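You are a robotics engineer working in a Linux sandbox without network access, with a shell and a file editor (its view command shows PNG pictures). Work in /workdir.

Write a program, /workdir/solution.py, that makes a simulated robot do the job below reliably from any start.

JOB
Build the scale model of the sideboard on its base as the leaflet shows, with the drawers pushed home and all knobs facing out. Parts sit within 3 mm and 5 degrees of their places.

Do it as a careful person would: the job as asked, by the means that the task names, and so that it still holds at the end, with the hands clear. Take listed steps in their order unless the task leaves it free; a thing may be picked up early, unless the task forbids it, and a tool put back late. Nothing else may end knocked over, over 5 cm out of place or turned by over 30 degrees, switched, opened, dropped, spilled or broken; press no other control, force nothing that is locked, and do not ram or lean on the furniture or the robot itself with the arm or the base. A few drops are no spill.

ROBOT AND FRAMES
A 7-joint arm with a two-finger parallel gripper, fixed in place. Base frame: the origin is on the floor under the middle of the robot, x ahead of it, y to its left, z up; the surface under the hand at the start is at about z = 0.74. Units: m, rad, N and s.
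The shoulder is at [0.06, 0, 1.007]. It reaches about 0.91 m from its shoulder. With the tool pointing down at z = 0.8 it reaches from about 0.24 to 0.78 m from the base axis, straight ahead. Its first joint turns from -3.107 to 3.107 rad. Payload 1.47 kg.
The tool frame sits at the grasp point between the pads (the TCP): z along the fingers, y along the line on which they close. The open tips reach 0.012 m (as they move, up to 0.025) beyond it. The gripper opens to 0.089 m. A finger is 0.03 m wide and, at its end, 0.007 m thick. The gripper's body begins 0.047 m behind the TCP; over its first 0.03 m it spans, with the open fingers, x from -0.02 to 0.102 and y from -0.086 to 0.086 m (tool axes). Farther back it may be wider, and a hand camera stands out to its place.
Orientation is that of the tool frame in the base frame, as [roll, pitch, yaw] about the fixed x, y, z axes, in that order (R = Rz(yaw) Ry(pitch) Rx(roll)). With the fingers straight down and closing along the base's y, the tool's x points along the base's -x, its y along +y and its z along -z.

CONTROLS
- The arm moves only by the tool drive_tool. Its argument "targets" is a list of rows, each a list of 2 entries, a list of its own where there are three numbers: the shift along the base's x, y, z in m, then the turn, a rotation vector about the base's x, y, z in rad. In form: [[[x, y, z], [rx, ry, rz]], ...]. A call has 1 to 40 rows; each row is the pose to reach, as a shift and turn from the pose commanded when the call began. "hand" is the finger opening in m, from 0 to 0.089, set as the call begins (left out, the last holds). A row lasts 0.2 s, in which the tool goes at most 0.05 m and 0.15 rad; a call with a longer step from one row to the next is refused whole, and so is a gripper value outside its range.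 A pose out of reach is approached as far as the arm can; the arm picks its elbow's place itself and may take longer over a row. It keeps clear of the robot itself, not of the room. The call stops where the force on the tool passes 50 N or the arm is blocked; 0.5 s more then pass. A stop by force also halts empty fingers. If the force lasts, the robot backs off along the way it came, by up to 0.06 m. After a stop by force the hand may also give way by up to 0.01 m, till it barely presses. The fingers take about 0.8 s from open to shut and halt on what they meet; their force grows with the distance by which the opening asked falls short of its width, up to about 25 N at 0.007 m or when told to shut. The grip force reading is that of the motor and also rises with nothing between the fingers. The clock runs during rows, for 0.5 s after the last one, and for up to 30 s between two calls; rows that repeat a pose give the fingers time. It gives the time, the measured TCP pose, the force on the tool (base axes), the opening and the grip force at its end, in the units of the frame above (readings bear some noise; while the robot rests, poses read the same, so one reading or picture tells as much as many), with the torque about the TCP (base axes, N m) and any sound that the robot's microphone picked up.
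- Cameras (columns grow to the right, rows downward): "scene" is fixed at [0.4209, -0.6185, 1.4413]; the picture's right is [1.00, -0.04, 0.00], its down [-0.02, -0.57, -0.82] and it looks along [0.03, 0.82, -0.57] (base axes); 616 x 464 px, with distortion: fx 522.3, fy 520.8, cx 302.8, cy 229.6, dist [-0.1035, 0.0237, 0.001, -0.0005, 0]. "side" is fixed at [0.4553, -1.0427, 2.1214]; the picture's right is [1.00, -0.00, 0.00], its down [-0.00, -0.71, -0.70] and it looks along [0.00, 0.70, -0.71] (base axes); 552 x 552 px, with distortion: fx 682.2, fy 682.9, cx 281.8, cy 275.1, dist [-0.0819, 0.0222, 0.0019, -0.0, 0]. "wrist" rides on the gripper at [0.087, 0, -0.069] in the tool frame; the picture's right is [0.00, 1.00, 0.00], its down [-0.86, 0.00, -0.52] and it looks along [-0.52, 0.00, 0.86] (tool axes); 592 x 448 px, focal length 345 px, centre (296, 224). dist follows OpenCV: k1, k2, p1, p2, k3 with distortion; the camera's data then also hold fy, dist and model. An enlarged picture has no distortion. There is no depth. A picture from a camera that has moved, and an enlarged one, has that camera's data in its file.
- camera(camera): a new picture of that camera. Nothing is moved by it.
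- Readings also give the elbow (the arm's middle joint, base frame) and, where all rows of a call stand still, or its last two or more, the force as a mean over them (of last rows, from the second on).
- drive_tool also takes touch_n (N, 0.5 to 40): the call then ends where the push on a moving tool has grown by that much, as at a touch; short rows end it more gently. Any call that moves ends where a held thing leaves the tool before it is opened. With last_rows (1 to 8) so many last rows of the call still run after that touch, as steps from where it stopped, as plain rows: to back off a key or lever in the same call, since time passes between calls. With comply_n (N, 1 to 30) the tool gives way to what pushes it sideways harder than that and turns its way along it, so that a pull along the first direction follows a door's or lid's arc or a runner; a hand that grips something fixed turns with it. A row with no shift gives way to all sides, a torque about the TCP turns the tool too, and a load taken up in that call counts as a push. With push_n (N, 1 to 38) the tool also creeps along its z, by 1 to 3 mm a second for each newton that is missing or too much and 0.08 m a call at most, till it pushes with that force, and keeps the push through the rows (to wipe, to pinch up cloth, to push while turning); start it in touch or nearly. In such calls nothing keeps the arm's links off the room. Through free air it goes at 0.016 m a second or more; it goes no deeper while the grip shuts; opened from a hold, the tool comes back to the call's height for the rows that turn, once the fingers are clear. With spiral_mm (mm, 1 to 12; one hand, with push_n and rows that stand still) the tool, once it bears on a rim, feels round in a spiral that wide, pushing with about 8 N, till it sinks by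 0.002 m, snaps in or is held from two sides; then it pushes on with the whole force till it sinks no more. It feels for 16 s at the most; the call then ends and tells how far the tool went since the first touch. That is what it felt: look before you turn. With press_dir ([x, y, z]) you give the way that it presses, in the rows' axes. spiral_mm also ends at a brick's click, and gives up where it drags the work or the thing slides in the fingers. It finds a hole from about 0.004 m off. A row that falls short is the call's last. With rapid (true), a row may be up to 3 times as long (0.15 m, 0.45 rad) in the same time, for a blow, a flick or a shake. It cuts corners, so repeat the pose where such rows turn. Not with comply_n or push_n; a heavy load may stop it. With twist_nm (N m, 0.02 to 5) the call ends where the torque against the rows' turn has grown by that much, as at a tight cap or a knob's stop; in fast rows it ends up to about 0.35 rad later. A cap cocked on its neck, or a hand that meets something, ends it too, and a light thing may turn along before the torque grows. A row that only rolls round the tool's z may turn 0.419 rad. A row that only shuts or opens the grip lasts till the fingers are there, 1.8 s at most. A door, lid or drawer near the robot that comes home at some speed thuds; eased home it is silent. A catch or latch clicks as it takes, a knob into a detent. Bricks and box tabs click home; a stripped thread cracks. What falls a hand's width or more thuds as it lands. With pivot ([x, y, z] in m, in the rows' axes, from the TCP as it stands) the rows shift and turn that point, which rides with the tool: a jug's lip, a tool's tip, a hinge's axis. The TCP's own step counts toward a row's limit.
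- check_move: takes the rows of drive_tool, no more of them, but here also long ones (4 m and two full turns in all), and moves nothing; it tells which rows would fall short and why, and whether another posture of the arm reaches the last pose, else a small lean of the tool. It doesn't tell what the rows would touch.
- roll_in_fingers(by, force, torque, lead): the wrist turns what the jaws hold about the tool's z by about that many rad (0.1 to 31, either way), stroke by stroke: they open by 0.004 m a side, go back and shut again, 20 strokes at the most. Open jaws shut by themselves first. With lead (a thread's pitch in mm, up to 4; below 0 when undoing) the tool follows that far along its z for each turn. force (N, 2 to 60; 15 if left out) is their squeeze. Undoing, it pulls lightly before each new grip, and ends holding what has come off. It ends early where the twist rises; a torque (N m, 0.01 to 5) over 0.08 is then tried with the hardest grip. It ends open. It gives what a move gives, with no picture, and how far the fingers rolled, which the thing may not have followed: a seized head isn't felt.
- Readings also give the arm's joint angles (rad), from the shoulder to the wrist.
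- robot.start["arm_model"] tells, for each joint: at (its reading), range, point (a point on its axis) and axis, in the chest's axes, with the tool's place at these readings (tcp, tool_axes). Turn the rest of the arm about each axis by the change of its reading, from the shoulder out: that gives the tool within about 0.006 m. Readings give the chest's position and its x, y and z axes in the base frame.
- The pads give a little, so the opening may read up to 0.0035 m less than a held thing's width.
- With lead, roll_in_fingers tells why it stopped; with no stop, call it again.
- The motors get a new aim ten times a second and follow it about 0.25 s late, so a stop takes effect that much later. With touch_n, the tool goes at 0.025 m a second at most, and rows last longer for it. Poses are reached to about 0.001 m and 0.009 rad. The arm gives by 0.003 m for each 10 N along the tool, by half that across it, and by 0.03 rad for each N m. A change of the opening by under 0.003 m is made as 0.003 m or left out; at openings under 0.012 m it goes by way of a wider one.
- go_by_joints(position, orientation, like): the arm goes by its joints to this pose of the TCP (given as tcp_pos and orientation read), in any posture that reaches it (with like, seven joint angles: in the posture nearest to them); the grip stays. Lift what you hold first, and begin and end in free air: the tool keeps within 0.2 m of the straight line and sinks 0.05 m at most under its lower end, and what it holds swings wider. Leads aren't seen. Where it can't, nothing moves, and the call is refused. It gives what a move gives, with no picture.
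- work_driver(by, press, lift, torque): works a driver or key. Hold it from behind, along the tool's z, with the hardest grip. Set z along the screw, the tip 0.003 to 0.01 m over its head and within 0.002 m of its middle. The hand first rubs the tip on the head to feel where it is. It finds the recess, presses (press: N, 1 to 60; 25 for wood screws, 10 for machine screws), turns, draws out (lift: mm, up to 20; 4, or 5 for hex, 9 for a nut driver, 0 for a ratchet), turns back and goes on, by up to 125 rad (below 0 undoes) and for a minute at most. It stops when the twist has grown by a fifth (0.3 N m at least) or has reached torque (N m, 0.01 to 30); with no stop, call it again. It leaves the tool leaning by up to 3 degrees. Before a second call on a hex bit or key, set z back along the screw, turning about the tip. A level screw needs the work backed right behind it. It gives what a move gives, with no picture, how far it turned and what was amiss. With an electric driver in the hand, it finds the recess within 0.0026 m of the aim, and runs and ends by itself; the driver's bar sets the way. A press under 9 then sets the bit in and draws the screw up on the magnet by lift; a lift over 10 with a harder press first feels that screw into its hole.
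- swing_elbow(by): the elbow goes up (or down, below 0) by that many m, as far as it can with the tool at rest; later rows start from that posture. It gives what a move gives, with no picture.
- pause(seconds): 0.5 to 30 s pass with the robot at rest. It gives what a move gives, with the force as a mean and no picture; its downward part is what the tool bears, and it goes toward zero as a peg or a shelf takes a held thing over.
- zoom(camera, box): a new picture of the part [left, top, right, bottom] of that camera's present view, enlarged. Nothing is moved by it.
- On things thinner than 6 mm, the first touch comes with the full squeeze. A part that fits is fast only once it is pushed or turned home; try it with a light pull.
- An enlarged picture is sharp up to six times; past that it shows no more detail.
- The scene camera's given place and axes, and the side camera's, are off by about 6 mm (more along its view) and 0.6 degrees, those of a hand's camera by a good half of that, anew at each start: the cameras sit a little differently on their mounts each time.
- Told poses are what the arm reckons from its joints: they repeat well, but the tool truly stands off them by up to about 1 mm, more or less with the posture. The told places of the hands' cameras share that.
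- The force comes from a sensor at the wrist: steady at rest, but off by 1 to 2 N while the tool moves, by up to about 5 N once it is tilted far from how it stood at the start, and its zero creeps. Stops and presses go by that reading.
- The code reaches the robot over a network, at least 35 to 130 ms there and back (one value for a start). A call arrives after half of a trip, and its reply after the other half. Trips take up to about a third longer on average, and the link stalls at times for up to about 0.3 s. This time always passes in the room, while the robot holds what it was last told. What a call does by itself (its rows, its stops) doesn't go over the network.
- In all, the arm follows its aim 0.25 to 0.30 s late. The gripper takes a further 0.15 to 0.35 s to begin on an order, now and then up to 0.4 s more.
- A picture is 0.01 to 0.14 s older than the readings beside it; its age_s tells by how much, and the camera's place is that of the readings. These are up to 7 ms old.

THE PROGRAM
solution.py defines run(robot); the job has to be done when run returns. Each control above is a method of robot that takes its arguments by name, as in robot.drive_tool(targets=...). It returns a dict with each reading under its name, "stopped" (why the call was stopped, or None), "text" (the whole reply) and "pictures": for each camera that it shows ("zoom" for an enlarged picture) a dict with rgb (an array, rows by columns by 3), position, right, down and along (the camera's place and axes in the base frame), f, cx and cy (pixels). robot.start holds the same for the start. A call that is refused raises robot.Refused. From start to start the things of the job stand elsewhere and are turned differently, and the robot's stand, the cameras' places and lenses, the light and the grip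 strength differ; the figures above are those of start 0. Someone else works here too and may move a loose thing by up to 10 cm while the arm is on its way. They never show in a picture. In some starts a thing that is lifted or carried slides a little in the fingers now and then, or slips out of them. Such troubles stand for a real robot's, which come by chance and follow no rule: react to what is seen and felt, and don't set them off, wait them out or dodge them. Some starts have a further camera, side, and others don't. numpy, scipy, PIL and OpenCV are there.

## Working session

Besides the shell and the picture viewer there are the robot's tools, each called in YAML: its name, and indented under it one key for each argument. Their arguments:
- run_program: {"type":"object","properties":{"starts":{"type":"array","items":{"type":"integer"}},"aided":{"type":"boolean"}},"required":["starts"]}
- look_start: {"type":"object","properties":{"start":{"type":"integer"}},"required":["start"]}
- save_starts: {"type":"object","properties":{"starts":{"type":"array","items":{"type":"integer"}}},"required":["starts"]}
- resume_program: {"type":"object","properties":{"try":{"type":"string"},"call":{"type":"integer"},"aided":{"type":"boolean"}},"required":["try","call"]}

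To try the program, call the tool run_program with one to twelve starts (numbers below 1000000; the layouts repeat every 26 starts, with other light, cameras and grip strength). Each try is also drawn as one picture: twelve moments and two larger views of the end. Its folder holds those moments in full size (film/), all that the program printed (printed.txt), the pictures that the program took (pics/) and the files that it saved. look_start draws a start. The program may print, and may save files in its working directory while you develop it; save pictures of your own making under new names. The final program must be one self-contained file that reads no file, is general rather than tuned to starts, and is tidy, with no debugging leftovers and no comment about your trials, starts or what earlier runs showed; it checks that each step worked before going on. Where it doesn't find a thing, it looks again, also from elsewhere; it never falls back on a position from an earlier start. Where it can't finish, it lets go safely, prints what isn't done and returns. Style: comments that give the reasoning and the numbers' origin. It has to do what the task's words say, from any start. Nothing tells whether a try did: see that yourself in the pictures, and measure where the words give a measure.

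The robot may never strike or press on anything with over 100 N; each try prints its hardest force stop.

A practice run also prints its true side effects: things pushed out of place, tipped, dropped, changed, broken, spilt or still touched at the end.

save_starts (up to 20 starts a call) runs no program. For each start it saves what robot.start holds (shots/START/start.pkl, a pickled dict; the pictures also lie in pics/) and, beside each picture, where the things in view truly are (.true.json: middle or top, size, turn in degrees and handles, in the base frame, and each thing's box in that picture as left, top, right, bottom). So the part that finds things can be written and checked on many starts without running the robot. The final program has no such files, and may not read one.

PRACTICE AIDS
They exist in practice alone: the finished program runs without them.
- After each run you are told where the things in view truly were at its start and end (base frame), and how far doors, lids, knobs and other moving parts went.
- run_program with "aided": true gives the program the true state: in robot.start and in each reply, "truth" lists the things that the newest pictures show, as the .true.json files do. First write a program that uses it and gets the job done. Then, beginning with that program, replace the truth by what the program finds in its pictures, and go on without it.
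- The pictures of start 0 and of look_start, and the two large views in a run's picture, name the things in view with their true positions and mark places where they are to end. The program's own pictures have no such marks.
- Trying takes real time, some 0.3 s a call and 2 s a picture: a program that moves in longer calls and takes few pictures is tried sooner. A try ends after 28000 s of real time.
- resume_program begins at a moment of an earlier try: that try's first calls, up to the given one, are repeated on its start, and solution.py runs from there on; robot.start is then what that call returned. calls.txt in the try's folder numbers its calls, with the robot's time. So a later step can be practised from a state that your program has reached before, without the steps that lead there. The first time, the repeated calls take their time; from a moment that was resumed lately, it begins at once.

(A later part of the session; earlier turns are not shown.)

```bash
cd /workdir; cat src/a_geom.py; cat dev/ed.py
```

```text
"""Builds the scale model of the sideboard as its leaflet shows.

Every part is known as a set of boxes. A part is located by laying the edges of those boxes
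over the edges in the hand camera's pictures: where it lies, again just before the fingers
close, in the hand over its place, and once more when it has been let go. The same boxes keep
the hand clear of everything on the bench. Parts go in by touch, and the depth that they reach
tells whether they are seated.

Lengths are in mm and poses are 4 x 4 matrices; metres appear only in the calls to the robot.
The model's frame stands on the middle of its base: x to the right as seen from the front,
y to the back, z up. The front is the side that faces the robot, as the leaflet does.
"""
import contextlib
import functools
import itertools

import cv2
import numpy as np
from scipy.spatial import cKDTree
from scipy.spatial.transform import Rotation

TABLE = 740.0
X, Y, Z = np.eye(3)


class Trouble(Exception):
    """A step did not work out; the message says which and how."""


# ---------------------------------------------------------------------------- poses

def pose(shift=(0, 0, 0), turn=(0, 0, 0)):
    """A pose from a shift and a rotation vector."""
    result = np.eye(4)
    result[:3, :3] = cv2.Rodrigues(np.array(turn, float))[0]
    result[:3, 3] = shift
    return result


def spin(axis, degrees):
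    return pose(turn=np.radians(degrees) * np.asarray(axis, float))


def inverse(frame):
    return np.linalg.inv(frame)


def apply(frame, points):
    return np.asarray(points, float) @ frame[:3, :3].T + frame[:3, 3]


def shifted(frame, shift):
    """The pose moved along the robot's axes."""
    return pose(shift) @ frame


def turn_of(frame):
    return Rotation.from_matrix(frame[:3, :3]).as_rotvec()


def angle_between(first, second):
    return np.degrees(np.linalg.norm(turn_of(first @ inverse(second))))


def distance(first, second):
    return np.linalg.norm(first[:3, 3] - second[:3, 3])


def turned(frame, point, axis, degrees):
    """The pose turned about an axis through a point."""
    return pose(point) @ spin(axis, degrees) @ pose(-point) @ frame


def blend(start, goal, share):
    """The pose that lies a share of the way from start to goal."""
    return pose((start + share * (goal - start))[:3, 3], share * turn_of(goal @ inverse(start))) @ pose(turn=turn_of(start))


def line(start, goal, step):
    """Poses along a straight line, up to step apart and 8 degrees, a little under what a row may turn."""
    count = int(np.ceil(max(distance(goal, start) / step, angle_between(goal, start) / 8, 1)))
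    return [blend(start, goal, k / count) for k in range(1, count + 1)]


def heading(vector):
    return np.degrees(np.arctan2(vector[1], vector[0]))


# ---------------------------------------------------------------------------- shapes

def block(x, y, z, chamfer=0.2, upright_chamfer=None):
    """A box; each extent is a width about zero or a pair of limits.

    Edges that are not chamfered are rounded by about 0.2 mm. A chamfer of None marks a box
    that only stands in for a round thing and has no edges to look for.
    """
    limits = np.array([sorted(e) if np.ndim(e) else (-e / 2, e / 2) for e in (x, y, z)], float)
    return limits[:, 0], limits[:, 1], chamfer, chamfer if upright_chamfer is None else upright_chamfer


class Solids:
    """Boxes somewhere in the room, as things that hide others or stand in the way."""

    def __init__(self, axes=(), centres=(), halves=()):
        self.axes = np.reshape(axes, (-1, 3, 3))
        self.centres = np.reshape(centres, (-1, 3))
        self.halves = np.reshape(halves, (-1, 3))

    @classmethod
    def of(cls, blocks):
        low, high = (np.array([b[k] for b in blocks]) for k in (0, 1))
        return cls([np.eye(3)] * len(low), (low + high) / 2, (high - low) / 2)

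    def __add__(self, other):
        return Solids(np.r_[self.axes, other.axes], np.r_[self.centres, other.centres],
                      np.r_[self.halves, other.halves])

    def at(self, frame):
        return Solids(frame[:3, :3] @ self.axes, apply(frame, self.centres), self.halves)

    def grown(self, margin):
        return Solids(self.axes, self.centres, self.halves + margin)

    def corners(self):
        signs = np.array(list(itertools.product((-1, 1), repeat=3)))
        return self.centres[:, None] + np.einsum("mij,mkj->mki", self.axes, self.halves[:, None] * signs)

    def span(self, direction):
        """The least and the greatest coordinate along a direction."""
        along = self.corners() @ direction
        return along.min(), along.max()

    def local(self, points):
        """The points in the frame of each box, by box and point."""
        return (points[None] - self.centres[:, None]) @ self.axes

    def contain(self, points):
        return (np.abs(self.local(points)) <= self.halves[:, None]).all(2).any(0)

    def hide(self, points, eyes):
        """For each point, whether a box cuts the line from it to the eye."""
        start = self.local(points)
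        way = self.local(np.atleast_2d(eyes)) - start
        way[np.abs(way) < 1e-9] = 1e-9
        first, second = ((s * self.halves[:, None] - start) / way for s in (-1, 1))
        enter, leave = np.minimum(first, second).max(2), np.maximum(first, second).min(2)
        return ((enter < leave) & (leave > 0) & (enter < 1)).any(0)

    def gap(self, other, enough=60.0):
        """The least gap between the two sets, from their separating axes; below 0 they overlap."""
        between = other.centres[None] - self.centres[:, None]
        radii = np.linalg.norm(self.halves, axis=1)[:, None] + np.linalg.norm(other.halves, axis=1)
        i, j = np.nonzero(np.linalg.norm(between, axis=2) - radii < enough)
        if not len(i):
            return enough
        mine, theirs = self.axes[i].transpose(0, 2, 1), other.axes[j].transpose(0, 2, 1)
        crossed = np.cross(mine[:, :, None], theirs[:, None]).reshape(-1, 9, 3)
        length = np.linalg.norm(crossed, axis=2, keepdims=True)
        crossed = np.where(length > 1e-3, crossed / np.maximum(length, 1e-3), mine[:, :1])
        axes = np.concatenate([mine, theirs, crossed], axis=1)
        apart = (np.abs(axes @ between[i, j, :, None]) - np.abs(axes @ self.axes[i]) @ self.halves[i, :, None]
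                 - np.abs(axes @ other.axes[j]) @ other.halves[j, :, None])
        return min(enough, apart.max(1).min())


class Shape:
    """A rigid thing made of boxes, with points spread along its outer edges.

    Holes are sunk into it and marks are painted on it; both only add edges.
    """

    def __init__(self, blocks, holes=(), marks=(), spacing=3.0):
        self.solids = Solids.of(blocks)
        filled, hollow = Solids.of([*blocks, *marks]), Solids.of(holes)
        quadrants = np.array(list(itertools.product((-1, 1), repeat=2)))
        found = {}
        for low, high, *chamfers in [*blocks, *holes, *marks]:
            for axis in range(3 if chamfers[0] is not None else 0):
                across = np.delete(np.eye(3), axis, axis=0)
                length, chamfer = high[axis] - low[axis], chamfers[axis == 2]
                count = max(2, round(length / spacing))
                for quadrant in quadrants if length > 0.5 else ():
                    points = np.tile(np.where(quadrant @ across > 0, high, low), (count, 1))
                    points[:, axis] = low[axis] + chamfer + (length - 2 * chamfer) * (np.arange(count) + 0.5) / count
                    # An outer edge has wood in just one of the four quadrants round it.
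                    probes = points + 0.1 * (quadrants @ across)[:, None]
                    wood = np.array([filled.contain(p) & ~hollow.contain(p) for p in probes])
                    for k in np.flatnonzero(wood.sum(0) == 1):
                        normals = -quadrants[wood[:, k].argmax()][:, None] * across
                        found[tuple(points[k].round(1))] = (points[k], np.eye(3)[axis], normals, chamfer, length)
        self.points, self.tangents, self.normals, self.chamfers, lengths = map(np.array, zip(*found.values()))
        # Short edges fix what long ones leave free, so they must not be outvoted.
        self.weights = np.minimum(1.0, np.sqrt(12.0 / lengths))

    @classmethod
    def joined(cls, members):
        """Several shapes, each with its pose, to be fitted as one."""
        whole = cls.__new__(cls)
        whole.solids = sum((shape.solids.at(frame) for shape, frame in members), Solids())
        whole.points = np.concatenate([apply(frame, shape.points) for shape, frame in members])
        whole.tangents = np.concatenate([shape.tangents @ frame[:3, :3].T for shape, frame in members])
        whole.normals = np.concatenate([shape.normals @ frame[:3, :3].T for shape, frame in members])
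        whole.chamfers = np.concatenate([shape.chamfers for shape, _ in members])
        whole.weights = np.concatenate([shape.weights for shape, _ in members])
        return whole


class Thing:
    """A shape at a pose in the robot's frame."""

    def __init__(self, shape, frame, kind=None):
        self.shape, self.frame, self.kind = shape, frame, kind

    def solids(self):
        return self.shape.solids.at(self.frame)


def solids_of(things):
    return sum((thing.solids() for thing in things), Solids())


# ---------------------------------------------------------------------------- the hand

WIDEST = 89.0
# The camera's nominal mount in the tool frame: columns are its right, down and along.
MOUNT = pose((86.7, 0, -69.3), (0, -np.arcsin(0.517), 0)) @ spin(Z, 90)


def tip_reach(opening):
    """How far the tips lie beyond the TCP: the fingers swing on 55 mm links (fitted by touch)."""
    return np.sqrt(55.0 ** 2 - (opening / 2 - 10) ** 2) - 30.0


def fingers(opening):
    """Pads, their backing, knuckles and links in the tool frame, from pictures of the hand."""
    tip, blocks = tip_reach(opening), []
    for side in (-1, 1):
        for width, thickness, near, far in ((30, 7, 0, 38), (17, 13, 7, 50), (26, 20, 36, 55), (24, 36, 46, 60),
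                                            (24, min(50, 86.5 - opening / 2), 58, 110)):
            blocks.append(block(width, (side * opening / 2, side * (opening / 2 + thickness)), (tip - far, tip - near)))
    return Solids.of(blocks)


# Palm, gripper with wrist, and the camera on its bracket.
HAND_BODY = Solids.of([block(46, 100, (-85, -47)), block((-60, 45), 100, (-290, -85)), block((45, 112), 50, (-140, -47))])


def hand(opening):
    return fingers(opening) + HAND_BODY


def touching(tool, way, solids):
    """The tool, moved along the way to where its shut fingers, coming from afar, first touch the solids."""
    tool, tips = shifted(tool, -150 * way), fingers(0.0)
    for _ in range(80):
        gap = tips.at(tool).gap(solids)
        if gap < 0.02:
            break
        tool = shifted(tool, gap * way)
    return tool
def sub(f,a,b,n=1):
    s=open(f).read(); assert s.count(a)>=1,(f,a); open(f,'w').write(s.replace(a,b,n))
def between(f,a,b,new):
    s=open(f).read(); i=s.index(a); j=s.index(b,i) if b else len(s); open(f,'w').write(s[:i]+new+s[j:])
A,B,C,D,E_,F=['src/'+n+'.py' for n in ('a_geom','b_vision','c_arm','d_kit','e_bench','f_job')]
```

```bash
cd /workdir; cat src/b_vision.py
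```

```text
# ---------------------------------------------------------------------------- pictures

def edge_field(image):
    """Edge direction (as a doubled angle) times a strength that saturates at 1.

    Gradients count relative to the brightness, so that shade and exposure matter little. Steps
    under about 3 % a pixel, such as wood grain and noise, stay weak.
    """
    image = cv2.GaussianBlur(image, (0, 0), 0.7)
    scale = 8 * (image.mean(2, keepdims=True) + 40)
    gx, gy = cv2.Sobel(image, cv2.CV_32F, 1, 0) / scale, cv2.Sobel(image, cv2.CV_32F, 0, 1) / scale
    xx, yy, xy = (gx * gx).mean(2), (gy * gy).mean(2), (gx * gy).mean(2)
    field = np.dstack([xx - yy, 2 * xy]) / (xx + yy + 0.03 ** 2)[..., None]
    return cv2.GaussianBlur(field.astype(np.float32), (0, 0), 0.6)


def doubled(normals):
    return np.stack([normals[..., 0] ** 2 - normals[..., 1] ** 2, 2 * normals[..., 0] * normals[..., 1]], axis=-1)


def told_camera(picture):
    frame = np.eye(4)
    frame[:3, :3] = Rotation.from_matrix(np.c_[picture["right"], picture["down"], picture["along"]]).as_matrix()
    frame[:3, 3] = 1000 * np.asarray(picture["position"])
    return frame


class Lens:
    """How the camera really sits, as a correction to its told pose; shared by all views."""

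    def __init__(self):
        self.offset = np.eye(4)


class View:
    """One picture; robot holds the parts of the robot that may be in its way."""

    def __init__(self, picture, lens, robot=Solids()):
        self.image = picture["rgb"].astype(np.float32)
        self.size = np.array(self.image.shape[1::-1])
        self.focal, self.centre = picture["f"], np.array([picture["cx"], picture["cy"]])
        self.told, self.lens, self.robot = told_camera(picture), lens, robot

    @property
    def camera(self):
        return self.told @ self.lens.offset

    def pixels(self, seen):
        """Array coordinates of points that are given in the camera's frame."""
        return seen[..., :2] / np.maximum(seen[..., 2:], 1.0) * self.focal + self.centre - 0.5

    def shows(self, points, blockers):
        seen = apply(inverse(self.camera), points)
        pixels = self.pixels(seen)
        shown = (seen[:, 2] > 10) & (pixels > 3).all(1) & (pixels < self.size - 4).all(1)
        shown[shown] = ~(blockers + self.robot).hide(points[shown], self.camera[:3, 3])
        return shown

    def colours(self, points):
        where = self.pixels(apply(inverse(self.camera), points)).astype(np.float32)
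        return cv2.remap(self.image, where[None], None, cv2.INTER_LINEAR)[0]

    def edges(self, shape, frame, blockers):
        """The shape's edge points that show: their places on it, normals in the picture, weights."""
        to_camera = inverse(self.camera) @ frame
        towards = inverse(to_camera)[:3, 3] - shape.points
        towards /= np.linalg.norm(towards, axis=1, keepdims=True)
        facing = np.einsum("nkj,nj->nk", shape.normals, towards)
        use = (facing.max(1) > 0.03) & (np.abs((towards * shape.tangents).sum(1)) < 0.985)
        outside = shape.points + 0.25 * shape.normals.sum(1)
        use[use] = self.shows(apply(frame, outside[use]), blockers + shape.solids.at(frame))
        normals, facing = shape.normals[use], facing[use]
        # A chamfer has two edges. The one that shows best is the outline, or else the one
        # beside the face that looks up less, since the light comes from above.
        lit = normals @ frame[2, :3]
        outline = facing.min(1) < 0
        darker = np.where(np.abs(lit[:, 0] - lit[:, 1]) > 0.3, lit.argmin(1), facing.argmin(1))
        on_face = np.where(outline, np.where(facing.sum(1) > 0, facing.argmin(1), facing.argmax(1)), darker)
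        points = shape.points[use] - shape.chamfers[use, None] * normals[np.arange(len(normals)), 1 - on_face]
        along = self.pixels(apply(to_camera, points + shape.tangents[use])) - self.pixels(apply(to_camera, points))
        along /= np.linalg.norm(along, axis=1, keepdims=True) + 1e-9
        return points, along[:, ::-1] * (1, -1), shape.weights[use]

    def crossings(self, seen, normals, reach):
        """The four strongest picture edges within reach (mm) of each point, along its normal."""
        pixels = self.pixels(seen)
        span = max(reach * self.focal / np.median(seen[:, 2]), 3.0)
        step = max(span / 12, 0.5)
        offsets = step * np.arange(-round(span / step) - 2, round(span / step) + 3)
        image = cv2.GaussianBlur(self.image, (0, 0), max(0.6, 0.7 * step))
        across = pixels[:, None] + offsets[:, None] * normals[:, None]
        sideways = max(1.5, step) * (normals[:, ::-1] * (1, -1))[:, None]
        profile = sum(cv2.remap(image, (across + k * sideways).astype(np.float32), None, cv2.INTER_LINEAR,
                                borderMode=cv2.BORDER_REPLICATE) for k in (-1, 0, 1)) / 3
        slope = np.sqrt(((profile[:, 2:] - profile[:, :-2]) ** 2).mean(2)) * max(1.0, 1 / step)
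        before, here, after = slope[:, :-2], slope[:, 1:-1], slope[:, 2:]
        strength = np.where((here > before) & (here >= after), here / (profile[:, 2:-2].mean(2) + 40), 0)
        vertex = offsets[2:-2] + step * 0.5 * (before - after) / np.minimum(before - 2 * here + after, -1e-6)
        best = np.argsort(-strength, axis=1)[:, :4]
        strength = np.take_along_axis(strength, best, 1)
        strength = np.where(strength > 0.03, strength ** 2 / (strength ** 2 + 0.08 ** 2), 0)
        return (pixels * normals).sum(1, keepdims=True) + np.take_along_axis(vertex, best, 1), strength

    def plan(self, ground, size, height):
        """The picture laid out on a level plane; ground maps the plan's pixels to the robot's x, y."""
        columns, rows = np.meshgrid(np.arange(size[0]), np.arange(size[1]))
        points = np.dstack([np.dstack([columns, rows, np.ones_like(rows)]) @ ground.T, np.full(rows.shape, height)])
        where = self.pixels(apply(inverse(self.camera), points)).astype(np.float32)
        free = np.ones(self.image.shape[:2], np.uint8)
        for corners in self.robot.grown(3.0).corners():
            seen = apply(inverse(self.camera), corners)
            if seen[:, 2].min() > 10:
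                cv2.fillConvexPoly(free, cv2.convexHull(self.pixels(seen).astype(np.int32)), 0)
        valid = cv2.erode(cv2.remap(free, where, None, cv2.INTER_NEAREST), np.ones((5, 5)))
        return cv2.remap(self.image, where, None, cv2.INTER_LINEAR), valid


class Camera:
    """One of the cameras. The fixed ones distort, except in enlarged pictures, so they always enlarge."""

    def __init__(self, robot, name):
        self.robot, self.name, self.lens = robot, name, Lens()
        self.whole = View(robot.start["pictures"][name], self.lens)

    def picture(self, frame, points, margin):
        """A picture from the told pose, enlarged as far as it holds the points with a margin (mm)."""
        whole = self.whole
        low, high = np.zeros(2), whole.size
        seen = apply(inverse(frame @ self.lens.offset), np.reshape(points, (-1, 3)))
        seen = seen[seen[:, 2] > 20]
        if len(seen):
            pixels, rim = whole.pixels(seen), margin * whole.focal / seen[:, 2:]
            low, high = np.clip([(pixels - rim).min(0), (pixels + rim).max(0)], 0, whole.size)
        zoom = np.clip((whole.size / np.maximum(high - low, 1)).min(), 1.0, 6.0)
        if zoom < 1.1 and self.name == "wrist":
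            return self.robot.camera(camera=self.name)["pictures"][self.name]
        half = whole.size / max(zoom, 1.1) / 2
        middle = np.clip((low + high) / 2, half, whole.size - half)
        box = np.r_[middle - half, middle + half].round().astype(int).tolist()
        return self.robot.zoom(camera=self.name, box=box)["pictures"]["zoom"]


# ---------------------------------------------------------------------------- fitting shapes

class Fit:
    """A fitted pose; score is the share of the shown edges that the pictures bear out."""

    def __init__(self, frame, score=0.0, shown=0.0):
        self.frame, self.score, self.shown = frame, score, shown

    @property
    def evidence(self):
        """Borne edges count for the fit and missed ones against it; chance bears out up to half."""
        return self.shown * (self.score - 0.55)


def leeway(x, y, z, about_x, about_y, about_z):
    """Spreads of a pose in mm and degrees, as a vector in mm and radians."""
    return np.r_[x, y, z, np.radians([about_x, about_y, about_z])]


def refine(views, shape, start, spread, blockers, pivot=None, reaches=(2.0, 1.0, 0.6), calibrate=False):
    """Moves the shape until its edges lie on those in the pictures.

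    spread is how far it may be from start, along and about the axes of pivot (the robot's axes
    at the shape's origin by default). With calibrate, the camera's seat is fitted as well.
    """
    pivot = pose(start[:3, 3]) if pivot is None else pivot
    seat = leeway(5, 5, 5, 0.6, 0.6, 0.6) if calibrate else np.full(6, 1e-6)
    prior = np.diag(1 / np.r_[spread, seat] ** 2)
    lens, first_seat = views[0].lens, views[0].lens.offset
    change, frame = np.zeros(12), start
    for reach in reaches:
        found = []
        for view in views:
            points, normals, weights = view.edges(shape, frame, blockers)
            if len(points) > 3:
                seen = apply(inverse(view.camera) @ frame, points)
                found.append((view, points, normals, weights, *view.crossings(seen, normals, reach)))
        if not found:
            return Fit(start)
        for width in reach * np.array([0.6, 0.5, 0.4, 0.3, 0.25]):
            normal, right, borne, shown = prior.copy(), -prior @ change, 0.0, 0.0
            for view, points, normals, weights, places, strengths in found:
                seen = apply(inverse(view.camera) @ frame, points)
                pixel = seen[:, 2:] / view.focal
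                misses = (places - (view.pixels(seen) * normals).sum(1, keepdims=True)) * pixel
                trust = strengths / (1 + (misses / np.maximum(width, 0.7 * pixel)) ** 2) ** 2
                pick = np.arange(len(points)), trust.argmax(1)
                # Errors along one edge are alike, so each point is given a generous 0.3 mm.
                weight = weights * trust[pick] / (0.3 ** 2 + pixel[:, 0] ** 2)
                slope = np.c_[normals, -(normals * seen[:, :2]).sum(1) / seen[:, 2]]
                pivoted = slope @ (inverse(view.camera) @ pivot)[:3, :3]
                lever = apply(inverse(pivot) @ frame, points) - change[:3]
                rows = np.c_[pivoted, np.cross(lever, pivoted), -slope, -np.cross(seen, slope)]
                normal += rows.T @ (weight[:, None] * rows)
                right += rows.T @ (weight * misses[pick])
                hit = (np.abs(misses) < np.maximum(0.4, pixel)) * np.minimum(1.0, 2 * strengths)
                borne, shown = borne + weights @ hit.max(1), shown + weights.sum()
            change += np.linalg.solve(normal, right)
            frame = pivot @ pose(change[:3], change[3:6]) @ inverse(pivot) @ start
            if calibrate:
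                lens.offset = first_seat @ pose(change[6:9], change[9:])
    return Fit(frame, borne / shown, shown)


def search(views, shape, start, spans, blockers, pivot=None, step=1.0, keep=3):
    """Tries a grid of poses within spans of start (as in refine) and gives the best distinct ones."""
    pivot = pose(start[:3, 3]) if pivot is None else pivot
    to_pivot = inverse(pivot) @ start
    seen = [(view, *view.edges(shape, start, blockers)) for view in views]
    seen = [entry for entry in seen if len(entry[1]) > 3]
    if not seen:
        return []
    lever = np.linalg.norm(apply(to_pivot, np.concatenate([entry[1] for entry in seen])), axis=1)
    steps = np.r_[[step] * 3, [1.5 * step / np.percentile(lever, 85)] * 3]
    grids = [s * np.arange(-int(span / s), int(span / s) + 1) for span, s in zip(spans, steps)]
    shifts = np.array(list(itertools.product(*grids[:3])))
    turns = np.array(list(itertools.product(*grids[3:])))
    scores = np.zeros((len(turns), len(shifts)))
    for view, *edges in seen:
        points, normals, weights = (column[::len(edges[0]) // 250 + 1] for column in edges)
        to_camera = inverse(view.camera) @ pivot
        points = apply(to_pivot, points)
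        shrink = min(1.0, 1.3 / step * np.median(apply(to_camera, points)[:, 2]) / view.focal)
        field = edge_field(cv2.resize(view.image, None, fx=shrink, fy=shrink, interpolation=cv2.INTER_AREA))
        wanted = doubled(normals) * weights[:, None]
        for k, turn in enumerate(turns):
            moved = apply(to_camera @ pose(turn=turn), points) + (shifts @ to_camera[:3, :3].T)[:, None]
            where = ((view.pixels(moved) + 0.5) * shrink - 0.5).astype(np.float32)
            scores[k] += np.einsum("snk,nk->s", cv2.remap(field, where, None, cv2.INTER_LINEAR), wanted)
    best = []
    for index in np.argsort(-scores, axis=None)[:300]:
        change = np.r_[shifts[index % len(shifts)], turns[index // len(shifts)]]
        if len(best) < keep and all(np.abs((change - other) / steps).max() > 2.5 for other in best):
            best.append(change)
    return [pivot @ pose(change[:3], change[3:]) @ to_pivot for change in best]


def locate(views, shape, start, spans, spread, blockers, pivot=None, step=1.0):
    """Search, then refine; gives the fit that the pictures bear out best."""
    guesses = search(views, shape, start, spans, blockers, pivot, step)
    fits = [refine(views, shape, guess, spread, blockers, pivot, (2 * step, 1.0, 0.6)) for guess in guesses]
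    return max(fits, key=lambda fit: fit.score, default=Fit(start))


class Strays:
    """The edges in a set of views that none of the known things accounts for."""

    def __init__(self, views, middle, known):
        self.views, self.fields, self.scales, self.known = views, [], [], solids_of(known)
        for view in views:
            # At 1.5 mm a pixel, a board's two faces still have an edge each.
            scale = min(1.0, np.linalg.norm(middle - view.camera[:3, 3]) / view.focal / 1.5)
            field = edge_field(cv2.resize(view.image, None, fx=scale, fy=scale, interpolation=cv2.INTER_AREA))
            explained = np.zeros(field.shape[:2], np.uint8)
            for thing in known:
                points = view.edges(thing.shape, thing.frame, self.known)[0]
                for pixel in (view.pixels(apply(inverse(view.camera) @ thing.frame, points)) + 0.5) * scale:
                    cv2.circle(explained, pixel.astype(int).tolist(), 2, 1, -1)
            self.fields.append(field * (explained == 0)[..., None])
            self.scales.append(scale)

    def sample(self, points, blur):
        """For each view: its camera's axes, the points as it sees them, and the edge field there."""
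        for view, field, scale in zip(self.views, self.fields, self.scales):
            seen = apply(inverse(view.camera), points)
            where = ((view.pixels(seen) + 0.5) * scale - 0.5).astype(np.float32)
            yield view.camera[:3, :3], seen, cv2.remap(cv2.GaussianBlur(field, (0, 0), blur), where, None, cv2.INTER_LINEAR)

    def lines(self, points, count):
        """Those of the points that most surely lie on an edge, and its direction at each.

        An edge in a picture puts the true one in a plane through the camera. On a true edge the
        planes of all views share one direction.
        """
        spread = 0.0
        for axes, seen, value in self.sample(points, 0.5):
            angle = np.arctan2(value[..., 1], value[..., 0]) / 2
            normals = np.dstack([np.cos(angle), np.sin(angle)])
            planes = np.dstack([normals, -(normals * seen[..., :2]).sum(2) / seen[..., 2]]) @ axes.T
            spread = spread + np.einsum("mn,mni,mnj->mnij", np.linalg.norm(value, axis=2) / (planes ** 2).sum(2), planes, planes)
        spread, points = spread.reshape(-1, 3, 3), points.reshape(-1, 3)
        strong = np.argsort(-np.trace(spread, axis1=1, axis2=2))[:10 * count]
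        strong = strong[~self.known.grown(1.0).contain(points[strong])]
        sizes, directions = np.linalg.eigh(spread[strong])
        best = np.argsort(sizes @ (10, -2, -1))[:count]
        return points[strong[best]], directions[best, :, 0]

    def support(self, shape, turns, shifts, blur):
        """How well a box lies on them at each pose. It needs edges that run two ways, in several views."""
        sample = np.linspace(0, len(shape.points) - 1, 64).astype(int)
        axes, total = turns.as_matrix().transpose(0, 2, 1), 0.0
        for camera, seen, value in self.sample(shape.points[sample] @ axes + shifts[:, None], blur):
            ahead = shape.tangents[sample] @ axes @ camera
            along = ahead[..., :2] - seen[..., :2] * ahead[..., 2:] / seen[..., 2:]
            total = total - (value * doubled(along)).sum(2) / ((along ** 2).sum(2) + 0.05)
        ways = np.sqrt(np.maximum(total, 0) ** 2 @ shape.tangents[sample])
        return ways.sum(1) ** 2 - (ways ** 2).sum(1)

    def poses(self, shape, low, high, allowed):
        """Likely poses of a box that lies any way round between the corners low and high.

        Each first guess has one of its edges on a found line. The better ones climb by small changes.
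        """
        random = np.random.default_rng(0)
        points, directions = self.lines(random.uniform(low, high, (800, 1000, 3)), 3000)
        found, edge = random.integers(len(points), size=60000), random.integers(len(shape.points), size=60000)
        between = np.cross(shape.tangents[edge], directions[found])
        between *= (np.arccos((shape.tangents[edge] * directions[found]).sum(1)) / np.linalg.norm(between, axis=1))[:, None]
        turns = Rotation.from_rotvec(directions[found] * random.uniform(0, 2 * np.pi, (len(found), 1))) * Rotation.from_rotvec(between)
        shifts = points[found] - turns.apply(shape.points[edge])
        for keep, brood, blur, step in ((1500, 1, 2.0, 0), (300, 20, 1.6, 5), (100, 60, 1.2, 4), (40, 100, 0.8, 3), (40, 100, 0.6, 1.5)):
            parents = np.repeat(np.arange(len(shifts)), brood)
            # Steps come in all sizes, and the first child of each parent is its copy.
            size = step * random.uniform(size=(len(parents), 1)) * (np.arange(len(parents)) % brood > 0)[:, None]
            turns = turns[parents] * Rotation.from_rotvec(size * random.normal(0, 0.025, (len(parents), 3)))
            shifts = shifts[parents] + size * random.normal(size=(len(parents), 3))
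            scores = np.concatenate([self.support(shape, turns[k:k + 6000], shifts[k:k + 6000], blur)
                                     for k in range(0, len(shifts), 6000)])
            chosen = []
            for k in (brood * np.arange(len(scores) // brood) + scores.reshape(-1, brood).argmax(1))[
                    np.argsort(-scores.reshape(-1, brood).max(1))]:
                crowd = (np.linalg.norm(shifts[chosen] - shifts[k], axis=1) < 8).sum()
                if crowd <= keep // 100 and allowed(pose(shifts[k], turns[int(k)].as_rotvec())):
                    chosen.append(k)
                    if len(chosen) == keep:
                        break
            turns, shifts = turns[chosen], shifts[chosen]
        return [pose(shift, turn) for shift, turn in zip(shifts, turns.as_rotvec())]


class Plan:
    """A rectangle of the bench in which shapes are looked for at any place and heading."""

    PIXEL = 2.0

    def __init__(self, views, frame, xs, ys):
        self.views, self.frame, self.fields = views, frame, {}
        self.size = (int((xs[1] - xs[0]) / self.PIXEL), int((ys[1] - ys[0]) / self.PIXEL))
        self.ground = np.c_[self.PIXEL * frame[:2, :2], apply(frame, (xs[0], ys[0], 0))[:2]]

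    def field(self, height):
        """Edges at this height agree between the views; those at other heights smear out."""
        if height not in self.fields:
            plans = [view.plan(self.ground, self.size, height) for view in self.views]
            total = sum(edge_field(image) * valid[..., None] for image, valid in plans)
            count = np.maximum(sum(valid for _, valid in plans), 1)[..., None]
            self.fields[height] = cv2.GaussianBlur((total / count).astype(np.float32), (0, 0), 0.8)
        return self.fields[height]

    def candidates(self, shape, rest, count, headings=360):
        """The likeliest poses of the shape when it rests as in rest, by the edges of its top faces."""
        points, tangents = apply(rest, shape.points), shape.tangents @ rest[:3, :3].T
        above = apply(rest, shape.points + 0.25 * shape.normals.sum(1))
        top = ((shape.normals @ rest[2, :3]).max(1) > 0.4) & (np.abs(tangents[:, 2]) < 0.2)
        top &= ~shape.solids.at(rest).hide(above, above + 500 * Z) & (points[:, 2] > TABLE + 2)
        levels = []
        while top.any() and len(levels) < 2:
            level = max((top & (np.abs(points[:, 2] - z) < 5.5) for z in np.unique(points[top, 2].round())), key=np.sum)
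            if not levels or level.sum() > 0.3 * levels[0].sum():
                levels.append(level)
            top &= ~level
        radius = np.linalg.norm(points[:, :2], axis=1).max()
        half = int(radius / self.PIXEL) + 2
        best, best_heading = np.full(self.size[::-1], -1.0), np.zeros(self.size[::-1])
        for angle in np.linspace(0, headings, int(np.radians(headings) * radius / 4.0), endpoint=False):
            turn, score = spin(Z, angle)[:2, :2], 0.0
            for level in levels:
                kernel = np.zeros((2 * half + 1, 2 * half + 1, 2), np.float32)
                cells = np.round(points[level, :2] @ turn.T / self.PIXEL).astype(int) + half
                np.add.at(kernel, (cells[:, 1], cells[:, 0]), -doubled(tangents[level, :2] @ turn.T))
                field = self.field(round(np.median(points[level, 2])))
                score = score + sum(cv2.filter2D(field[..., k], -1, kernel[..., k], borderType=cv2.BORDER_CONSTANT)
                                    for k in (0, 1))
            best_heading[score > best] = angle
            best = np.maximum(best, score)
        peaks = np.argwhere((best == cv2.dilate(best, np.ones((7, 7)))) & (best > 0))
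        peaks = sorted(peaks, key=lambda peak: -best[tuple(peak)])[:count]
        offset = heading(self.frame[:3, 0])
        return [pose((*self.ground @ (column, row, 1), 0)) @ spin(Z, offset + best_heading[row, column]) @ rest
                for row, column in peaks]
```

```bash
cd /workdir; cat src/c_arm.py
```

```text
# ---------------------------------------------------------------------------- the arm

OUT_OF_REACH = "out of reach"


class Kinematics:
    """The arm's joints, from the model that the robot gives at the start."""

    def __init__(self, start):
        model, chest = start["arm_model"], np.eye(4)
        chest[:3, :3] = np.transpose(start["chest axes"])
        chest[:3, 3] = 1000 * np.array(start["chest position"])
        self.zero, self.limits = np.array(model["at"]), np.array(model["range"])
        self.points = apply(chest, 1000 * np.array(model["point"]))
        self.axes = np.array(model["axis"]) @ chest[:3, :3].T
        self.axes /= np.linalg.norm(self.axes, axis=1, keepdims=True)
        self.tool = chest @ pose(1000 * np.array(model["tcp"]),
                                 Rotation.from_matrix(np.transpose(model["tool_axes"])).as_rotvec())
        self.shoulder = self.points[1]
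        # The sixth joint can be as far from the shoulder as the straight arm is long. It lies
        # behind the TCP and off the tool's axis, on the side that the last joint turns it to.
        self.length = np.linalg.norm(self.points[3] - self.shoulder) + np.linalg.norm(self.points[5] - self.points[3])
        wrist = apply(inverse(self.tool), self.points[5])
        self.behind, self.aside = -wrist[2], np.hypot(*wrist[:2])

    def spare_reach(self, tool):
        """How much further the arm could stretch with the tool at this pose."""
        shoulder = apply(inverse(tool), self.shoulder)
        return self.length - np.hypot(np.hypot(*shoulder[:2]) - self.aside, shoulder[2] + self.behind)

    def forearm(self, tool):
        """A bar from the wrist halfway to the shoulder. The elbow may swing to the side, but is never much lower."""
        wrist = apply(tool, -self.behind * Z)
        back = self.shoulder - wrist
        return Solids(np.linalg.qr(np.c_[back, Z, X])[0], wrist + back / 4, (np.linalg.norm(back) / 4 + 40, 65, 100))

    def within_reach(self, tool):
        """The pose, drawn in towards the robot as far as is needed to reach it."""
        inward = (self.shoulder - tool[:3, 3]) * (1, 1, 0)
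        for share in np.arange(0, 0.6, 0.004):
            if self.spare_reach(shifted(tool, share * inward)) > 3:
                break
        return shifted(tool, share * inward)

    def forward(self, angles):
        turns = Rotation.from_rotvec(self.axes * (angles - self.zero)[:, None]).as_matrix()
        frame, link, points, axes = np.eye(4), np.eye(4), [], []
        for point, axis, turn in zip(self.points, self.axes, turns):
            points.append(apply(frame, point))
            axes.append(frame[:3, :3] @ axis)
            link[:3, :3], link[:3, 3] = turn, point - turn @ point
            frame = frame @ link
        return frame @ self.tool, np.array(points), np.array(axes)

    def polar(self, tool):
        """Bearing and radius about the first joint, height, then the tool's roll and lean.

        A roll of 0 has the camera on the far side. The last joint follows the roll, and cannot
        pass through 180 degrees, where the camera faces the robot.
        """
        out = tool[:3, 3] - self.shoulder
        relative = spin(Z, -heading(out)) @ tool @ spin(X, 180)
        lean = np.cross(Z, relative[:3, 2])
        lean *= np.arccos(np.clip(relative[2, 2], -1, 1)) / (np.linalg.norm(lean) + 1e-12)
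        roll = heading((pose(turn=-lean) @ relative)[:3, 0])
        return np.array([heading(out), np.hypot(*out[:2]), tool[2, 3], roll, *np.degrees(lean[:2])])

    def from_polar(self, polar):
        bearing, radius, height, roll, *lean = polar
        return (pose((*self.shoulder[:2], height)) @ spin(Z, bearing) @ pose((radius, 0, 0), np.radians([*lean, 0]))
                @ spin(Z, roll) @ spin(X, 180))

    def posture(self, tool):
        """Joint angles for the pose with the elbow straight up, or None."""
        if self.spare_reach(tool) < 2:
            return None
        bearing, _, _, roll, *_ = self.polar(tool)
        angles, free = np.array([np.radians(bearing), 0.2, 0, 1.5, 0, 1.3, -np.radians(roll)]), [0, 1, 3, 4, 5, 6]
        for _ in range(40):
            reached, points, axes = self.forward(angles)
            # A radian is weighed as 300 mm, about the length of the hand.
            error = np.r_[tool[:3, 3] - reached[:3, 3], 300 * turn_of(tool @ inverse(reached))]
            if np.linalg.norm(error) < 0.3:
                inside = (angles > self.limits[:, 0] + 0.05) & (angles < self.limits[:, 1] - 0.05)
                return angles if inside.all() else None
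            slope = np.r_[np.cross(axes, reached[:3, 3] - points).T, 300 * axes.T][:, free]
            step = slope.T @ np.linalg.solve(slope @ slope.T + 25 * np.eye(6), error)
            angles[free] += step * min(1.0, 0.5 / np.abs(step).max())
        return None

    def strain(self, tool):
        """0 for an easy pose; it grows near the limits of reach and roll and with a straight wrist."""
        angles = self.posture(tool)
        # The arm turns its wrist over rather than bend it backwards, and may then run into a joint's end.
        # A mast stands behind the robot's left shoulder; the forearm meets it with the wrist at x = -0.12 m.
        if angles is None or abs(angles[6]) > 2.85 or angles[5] < 0.1 or apply(tool, -self.behind * Z)[0] < -80:
            return np.inf
        return (max(0.0, 1 - self.spare_reach(tool) / 15) + 2 * max(0.0, abs(angles[6]) - 2.3)
                + 8 * max(0.0, 0.35 - angles[5]) + max(0.0, abs(angles[4]) - 1.2))


class Arm:
    """Moves the hand and takes its pictures.

    Poses are kept in the frame that the camera's told pose implies: that reading has no noise,
    while the TCP's reading has a small steady offset from it and some noise.
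    """

    def __init__(self, robot):
        self.robot, self.joints, self.camera = robot, Kinematics(robot.start), Camera(robot, "wrist")
        # The reading has 0.15 mm of noise; its offset may be 0.7 mm and the mount's 3 mm.
        self.bias, self.normal, self.right = np.zeros(3), np.diag(np.repeat([0.15 / 0.7, 0.15 / 3], 3) ** 2), np.zeros(6)
        self.read(robot.start)
        self.aim = self.at
        self.anchor(robot.start["pictures"]["wrist"])

    def read(self, reply):
        self.reading = pose(1000 * np.array(reply["tcp_pos"]), Rotation.from_euler("xyz", reply["orientation"]).as_rotvec())
        self.at = shifted(self.reading, self.bias)
        self.opening = 1000 * reply["gripper_width"]
        self.angles = np.array(reply["joint angles"])
        self.force = np.array(reply["contact_force"])

    def anchor(self, picture):
        """Takes the pose from a picture, and corrects the aim, which the next rows start from.

        The reading's offset stays put in the room and the mount's turns with the tool, so least
        squares over all pictures tell them apart. Each move ends about 0.3 mm and 0.15 degrees
        off its aim, anew each time, so only a third of a difference of that size is taken over.
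        """
        tool = told_camera(picture) @ inverse(MOUNT)
        rows = np.c_[np.eye(3), tool[:3, :3]]
        self.normal += rows.T @ rows
        self.right += rows.T @ (tool - self.reading)[:3, 3]
        self.bias, mount = np.linalg.solve(self.normal, self.right).reshape(2, 3)
        self.at = tool @ pose(-mount)
        share = 0.35 if distance(self.at, self.aim) < 1.3 and angle_between(self.at, self.aim) < 0.6 else 1.0
        self.aim = blend(self.aim, self.at, share)

    def look(self, points=()):
        """A view of the hand camera, enlarged to the points."""
        picture = self.camera.picture(self.at @ MOUNT, points, 12.0)
        self.anchor(picture)
        return View(picture, self.camera.lens, fingers(self.opening).grown(0.7).at(self.at))

    def solids(self):
        """The hand, and the links as bars 130 mm thick: what the arm hides from the fixed cameras."""
        points = self.joints.forward(self.angles)[1]
        whole = hand(self.opening).at(self.at)
        for start, end in itertools.pairwise([points[1] - 300 * Z, points[1], points[3], points[5]]):
            axes = np.linalg.qr(np.c_[end - start, X, Y])[0]
            whole += Solids(axes, (start + end) / 2, (np.linalg.norm(end - start) / 2 + 50, 65, 65))
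        return whole

    def follow(self, path, **options):
        """Drives through the poses; gives the reason if the robot stops on the way."""
        path = list(path)
        while path:
            rows = []
            # A call has 40 rows at most, and a rotation vector is only clear below half a turn.
            while path and len(rows) < 40 and angle_between(path[0], self.aim) < 170:
                last = path.pop(0)
                rows.append([((last[:3, 3] - self.aim[:3, 3]) / 1000).tolist(), turn_of(last @ inverse(self.aim)).tolist()])
            reply = self.robot.drive_tool(targets=rows, **options)
            self.read(reply)
            if reply["stopped"] or OUT_OF_REACH in reply["text"]:
                self.aim = self.at
                if "left the tool" in (reply["stopped"] or ""):
                    raise Trouble("the part slipped out of the fingers")
                return reply["stopped"] or OUT_OF_REACH
            self.aim = last
        return None

    def go(self, goal, step=45.0, rest=1, **options):
        """A straight move; the last row is repeated to let the arm, which follows late, come to rest."""
        return self.follow(line(self.aim, goal, step) + [goal] * rest, **options)

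    def feel(self, goal, force=5.0):
        """A straight move that ends at a touch; gives how far short of the goal it ended.

        A stop takes effect 0.25 s late, so the first and last 9 mm, where touches are due, go at
        7.5 mm/s. 5 N is well above the sensor's error of 2 N and too little to shift a held part.
        """
        way = goal[:3, 3] - self.aim[:3, 3]
        way /= np.linalg.norm(way) + 1e-9
        rows = line(self.aim, goal, 1.5)
        rows = rows[:6] + rows[6:-6][2::3] + rows[6:][-6:]
        if not self.follow(rows + [goal], touch_n=force):
            return 0.0
        left = max(0.0, (goal - self.at)[:3, 3] @ way)
        self.aim = shifted(goal, -left * way)
        return left

    def rub(self, path, force, **options):
        """Follows the path while pressing down; the first rows give the force time to build up."""
        self.follow([self.aim] * 3 + path, push_n=force, press_dir=[0, 0, -1], **options)
        self.aim = self.at

    def grip(self, opening):
        self.follow([self.aim], hand=opening / 1000)

    def rise(self, height):
        """Goes straight up, as far as the arm's reach allows."""
        path = [self.aim]
        for rise in np.arange(40, height + 40 - self.aim[2, 3], 40):
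            path += line(path[-1], self.joints.within_reach(shifted(self.aim, rise * Z)), 48.0)
        self.follow(path)

    def unfold(self):
        """Goes by the joints, high over the bench, into the posture with the elbow up and the camera on the far side."""
        bearing = self.joints.polar(self.aim)[0]
        self.rise(TABLE + 420)
        for limit, radius in itertools.product((70, 35, 0), (520, 440)):
            goal = self.joints.from_polar([np.clip(bearing, -limit, limit), radius, TABLE + 460, 0, 0, 0])
            try:
                self.read(self.robot.go_by_joints(
                    position=(goal[:3, 3] / 1000).tolist(), like=self.joints.posture(goal).tolist(),
                    orientation=Rotation.from_matrix(goal[:3, :3]).as_euler("xyz").tolist()))
            except self.robot.Refused:
                continue
            self.aim = self.at
            return

    def routes(self, goal):
        """Ways to the goal: up, round the first joint and down; the low and direct ones first."""
        first, last = self.joints.polar(self.aim), self.joints.polar(goal)
        for rise, radius in sorted(itertools.product(range(0, 330, 20), (2000, 520, 400)),
                                   key=lambda way: way[0] + 60 * (way[1] < 2000) + 30 * (way[1] < 500)):
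            corners = [first]
            for end, inward in ((first, False), (first, True), (last, True), (last, False)):
                corner = end.copy()
                corner[2] = max(first[2], last[2]) + rise
                corner[1] = min(end[1], radius) if inward else end[1]
                corners.append(corner)
            corners.append(last)
            path = [self.aim]
            for start, end in zip(corners, corners[1:]):
                change = np.abs(end - start)
                length = np.linalg.norm([np.radians(change[0]) * max(start[1], end[1]), change[1], change[2]])
                turn = abs((end - start)[0] + (end - start)[3]) + np.hypot(*change[4:])
                count = int(np.ceil(max(length / 42, turn / 7.5) - 0.01))
                for k in range(1, count + 1):
                    between = self.joints.within_reach(self.joints.from_polar(start + (end - start) * k / count))
                    path += line(path[-1], between, 48.0)
                # A repeated row keeps the arm, which follows late, from cutting the corner.
                path += path[-1:] * (count > 0)
            yield path + line(path[-1], goal, 48.0)

    def free_route(self, goal, body, obstacles):
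        def room(tool):
            return (body.at(tool) + self.joints.forearm(tool)).gap(obstacles, 25.0)

        def clear(tool, margin):
            return room(tool) > min([margin] + [gap - 1.5 + 0.5 * np.linalg.norm((tool - end)[:2, 3]) for end, gap in ends])

        ends = [(end, room(end)) for end in (self.aim, goal)]
        # 20 mm covers tracking and the obstacles' uncertainty; less has to do right over the ends and in tight spots.
        for margin in (20.0, 6.0, 0.0):
            for path in self.routes(goal):
                if all(clear(tool, margin) for start, end in itertools.pairwise(path) for tool in line(start, end, 22.0)):
                    return path[1:]
        raise Trouble("there is no free way for the hand")

    def travel(self, goal, obstacles, load=None, opening=None):
        """Goes to the goal through free air, with the load (in the tool frame) clear of everything."""
        # The fingers may take 1.5 s to move, which is longer than a short way lasts.
        if opening is not None and opening < self.opening and fingers(self.opening).at(goal).gap(obstacles) < 10:
            self.grip(opening)
        body, options = hand(self.opening) + (load or Solids()), {}
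        if opening is not None:
            body, options = body + fingers(opening), {"hand": opening / 1000}
        # The elbow wanders, as the third joint shows, until the first joint is at its end.
        for wound_up in (load is None and abs(self.angles[2]) > 0.7, True):
            if wound_up:
                self.unfold()
            stopped = self.follow(self.free_route(goal, body, obstacles), **options)
            if stopped != OUT_OF_REACH:
                break
        if stopped:
            raise Trouble(f"the arm stopped on its way: {stopped}")

    def view_poses(self, point, away, obstacles, rolls=(0, 45, -45, 90, -90, 135, -135), slants=(0, 15, 31, -15, -30)):
        """Poses from which the camera sees the point; the easy ones, and those listed early, first."""
        options = []
        for (rank, slant), (order, roll) in itertools.product(enumerate(slants), enumerate(rolls)):
            upright = spin(Z, heading(point - self.joints.shoulder) + roll) @ spin(X, 180)
            tool = upright @ spin(Y, np.degrees(np.arcsin(-MOUNT[0, 2])) - slant)
            tool = shifted(tool, point - apply(tool @ MOUNT, (0, 0, away)))
            if (hand(WIDEST).at(tool) + self.joints.forearm(tool)).gap(obstacles) > 20:
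                options.append((0.3 * rank + 0.05 * order + self.joints.strain(tool), tool))
        tools = [tool for cost, tool in sorted(options, key=lambda option: option[0]) if cost < np.inf]
        if not tools:
            raise Trouble("the camera cannot get over the spot")
        return tools
```

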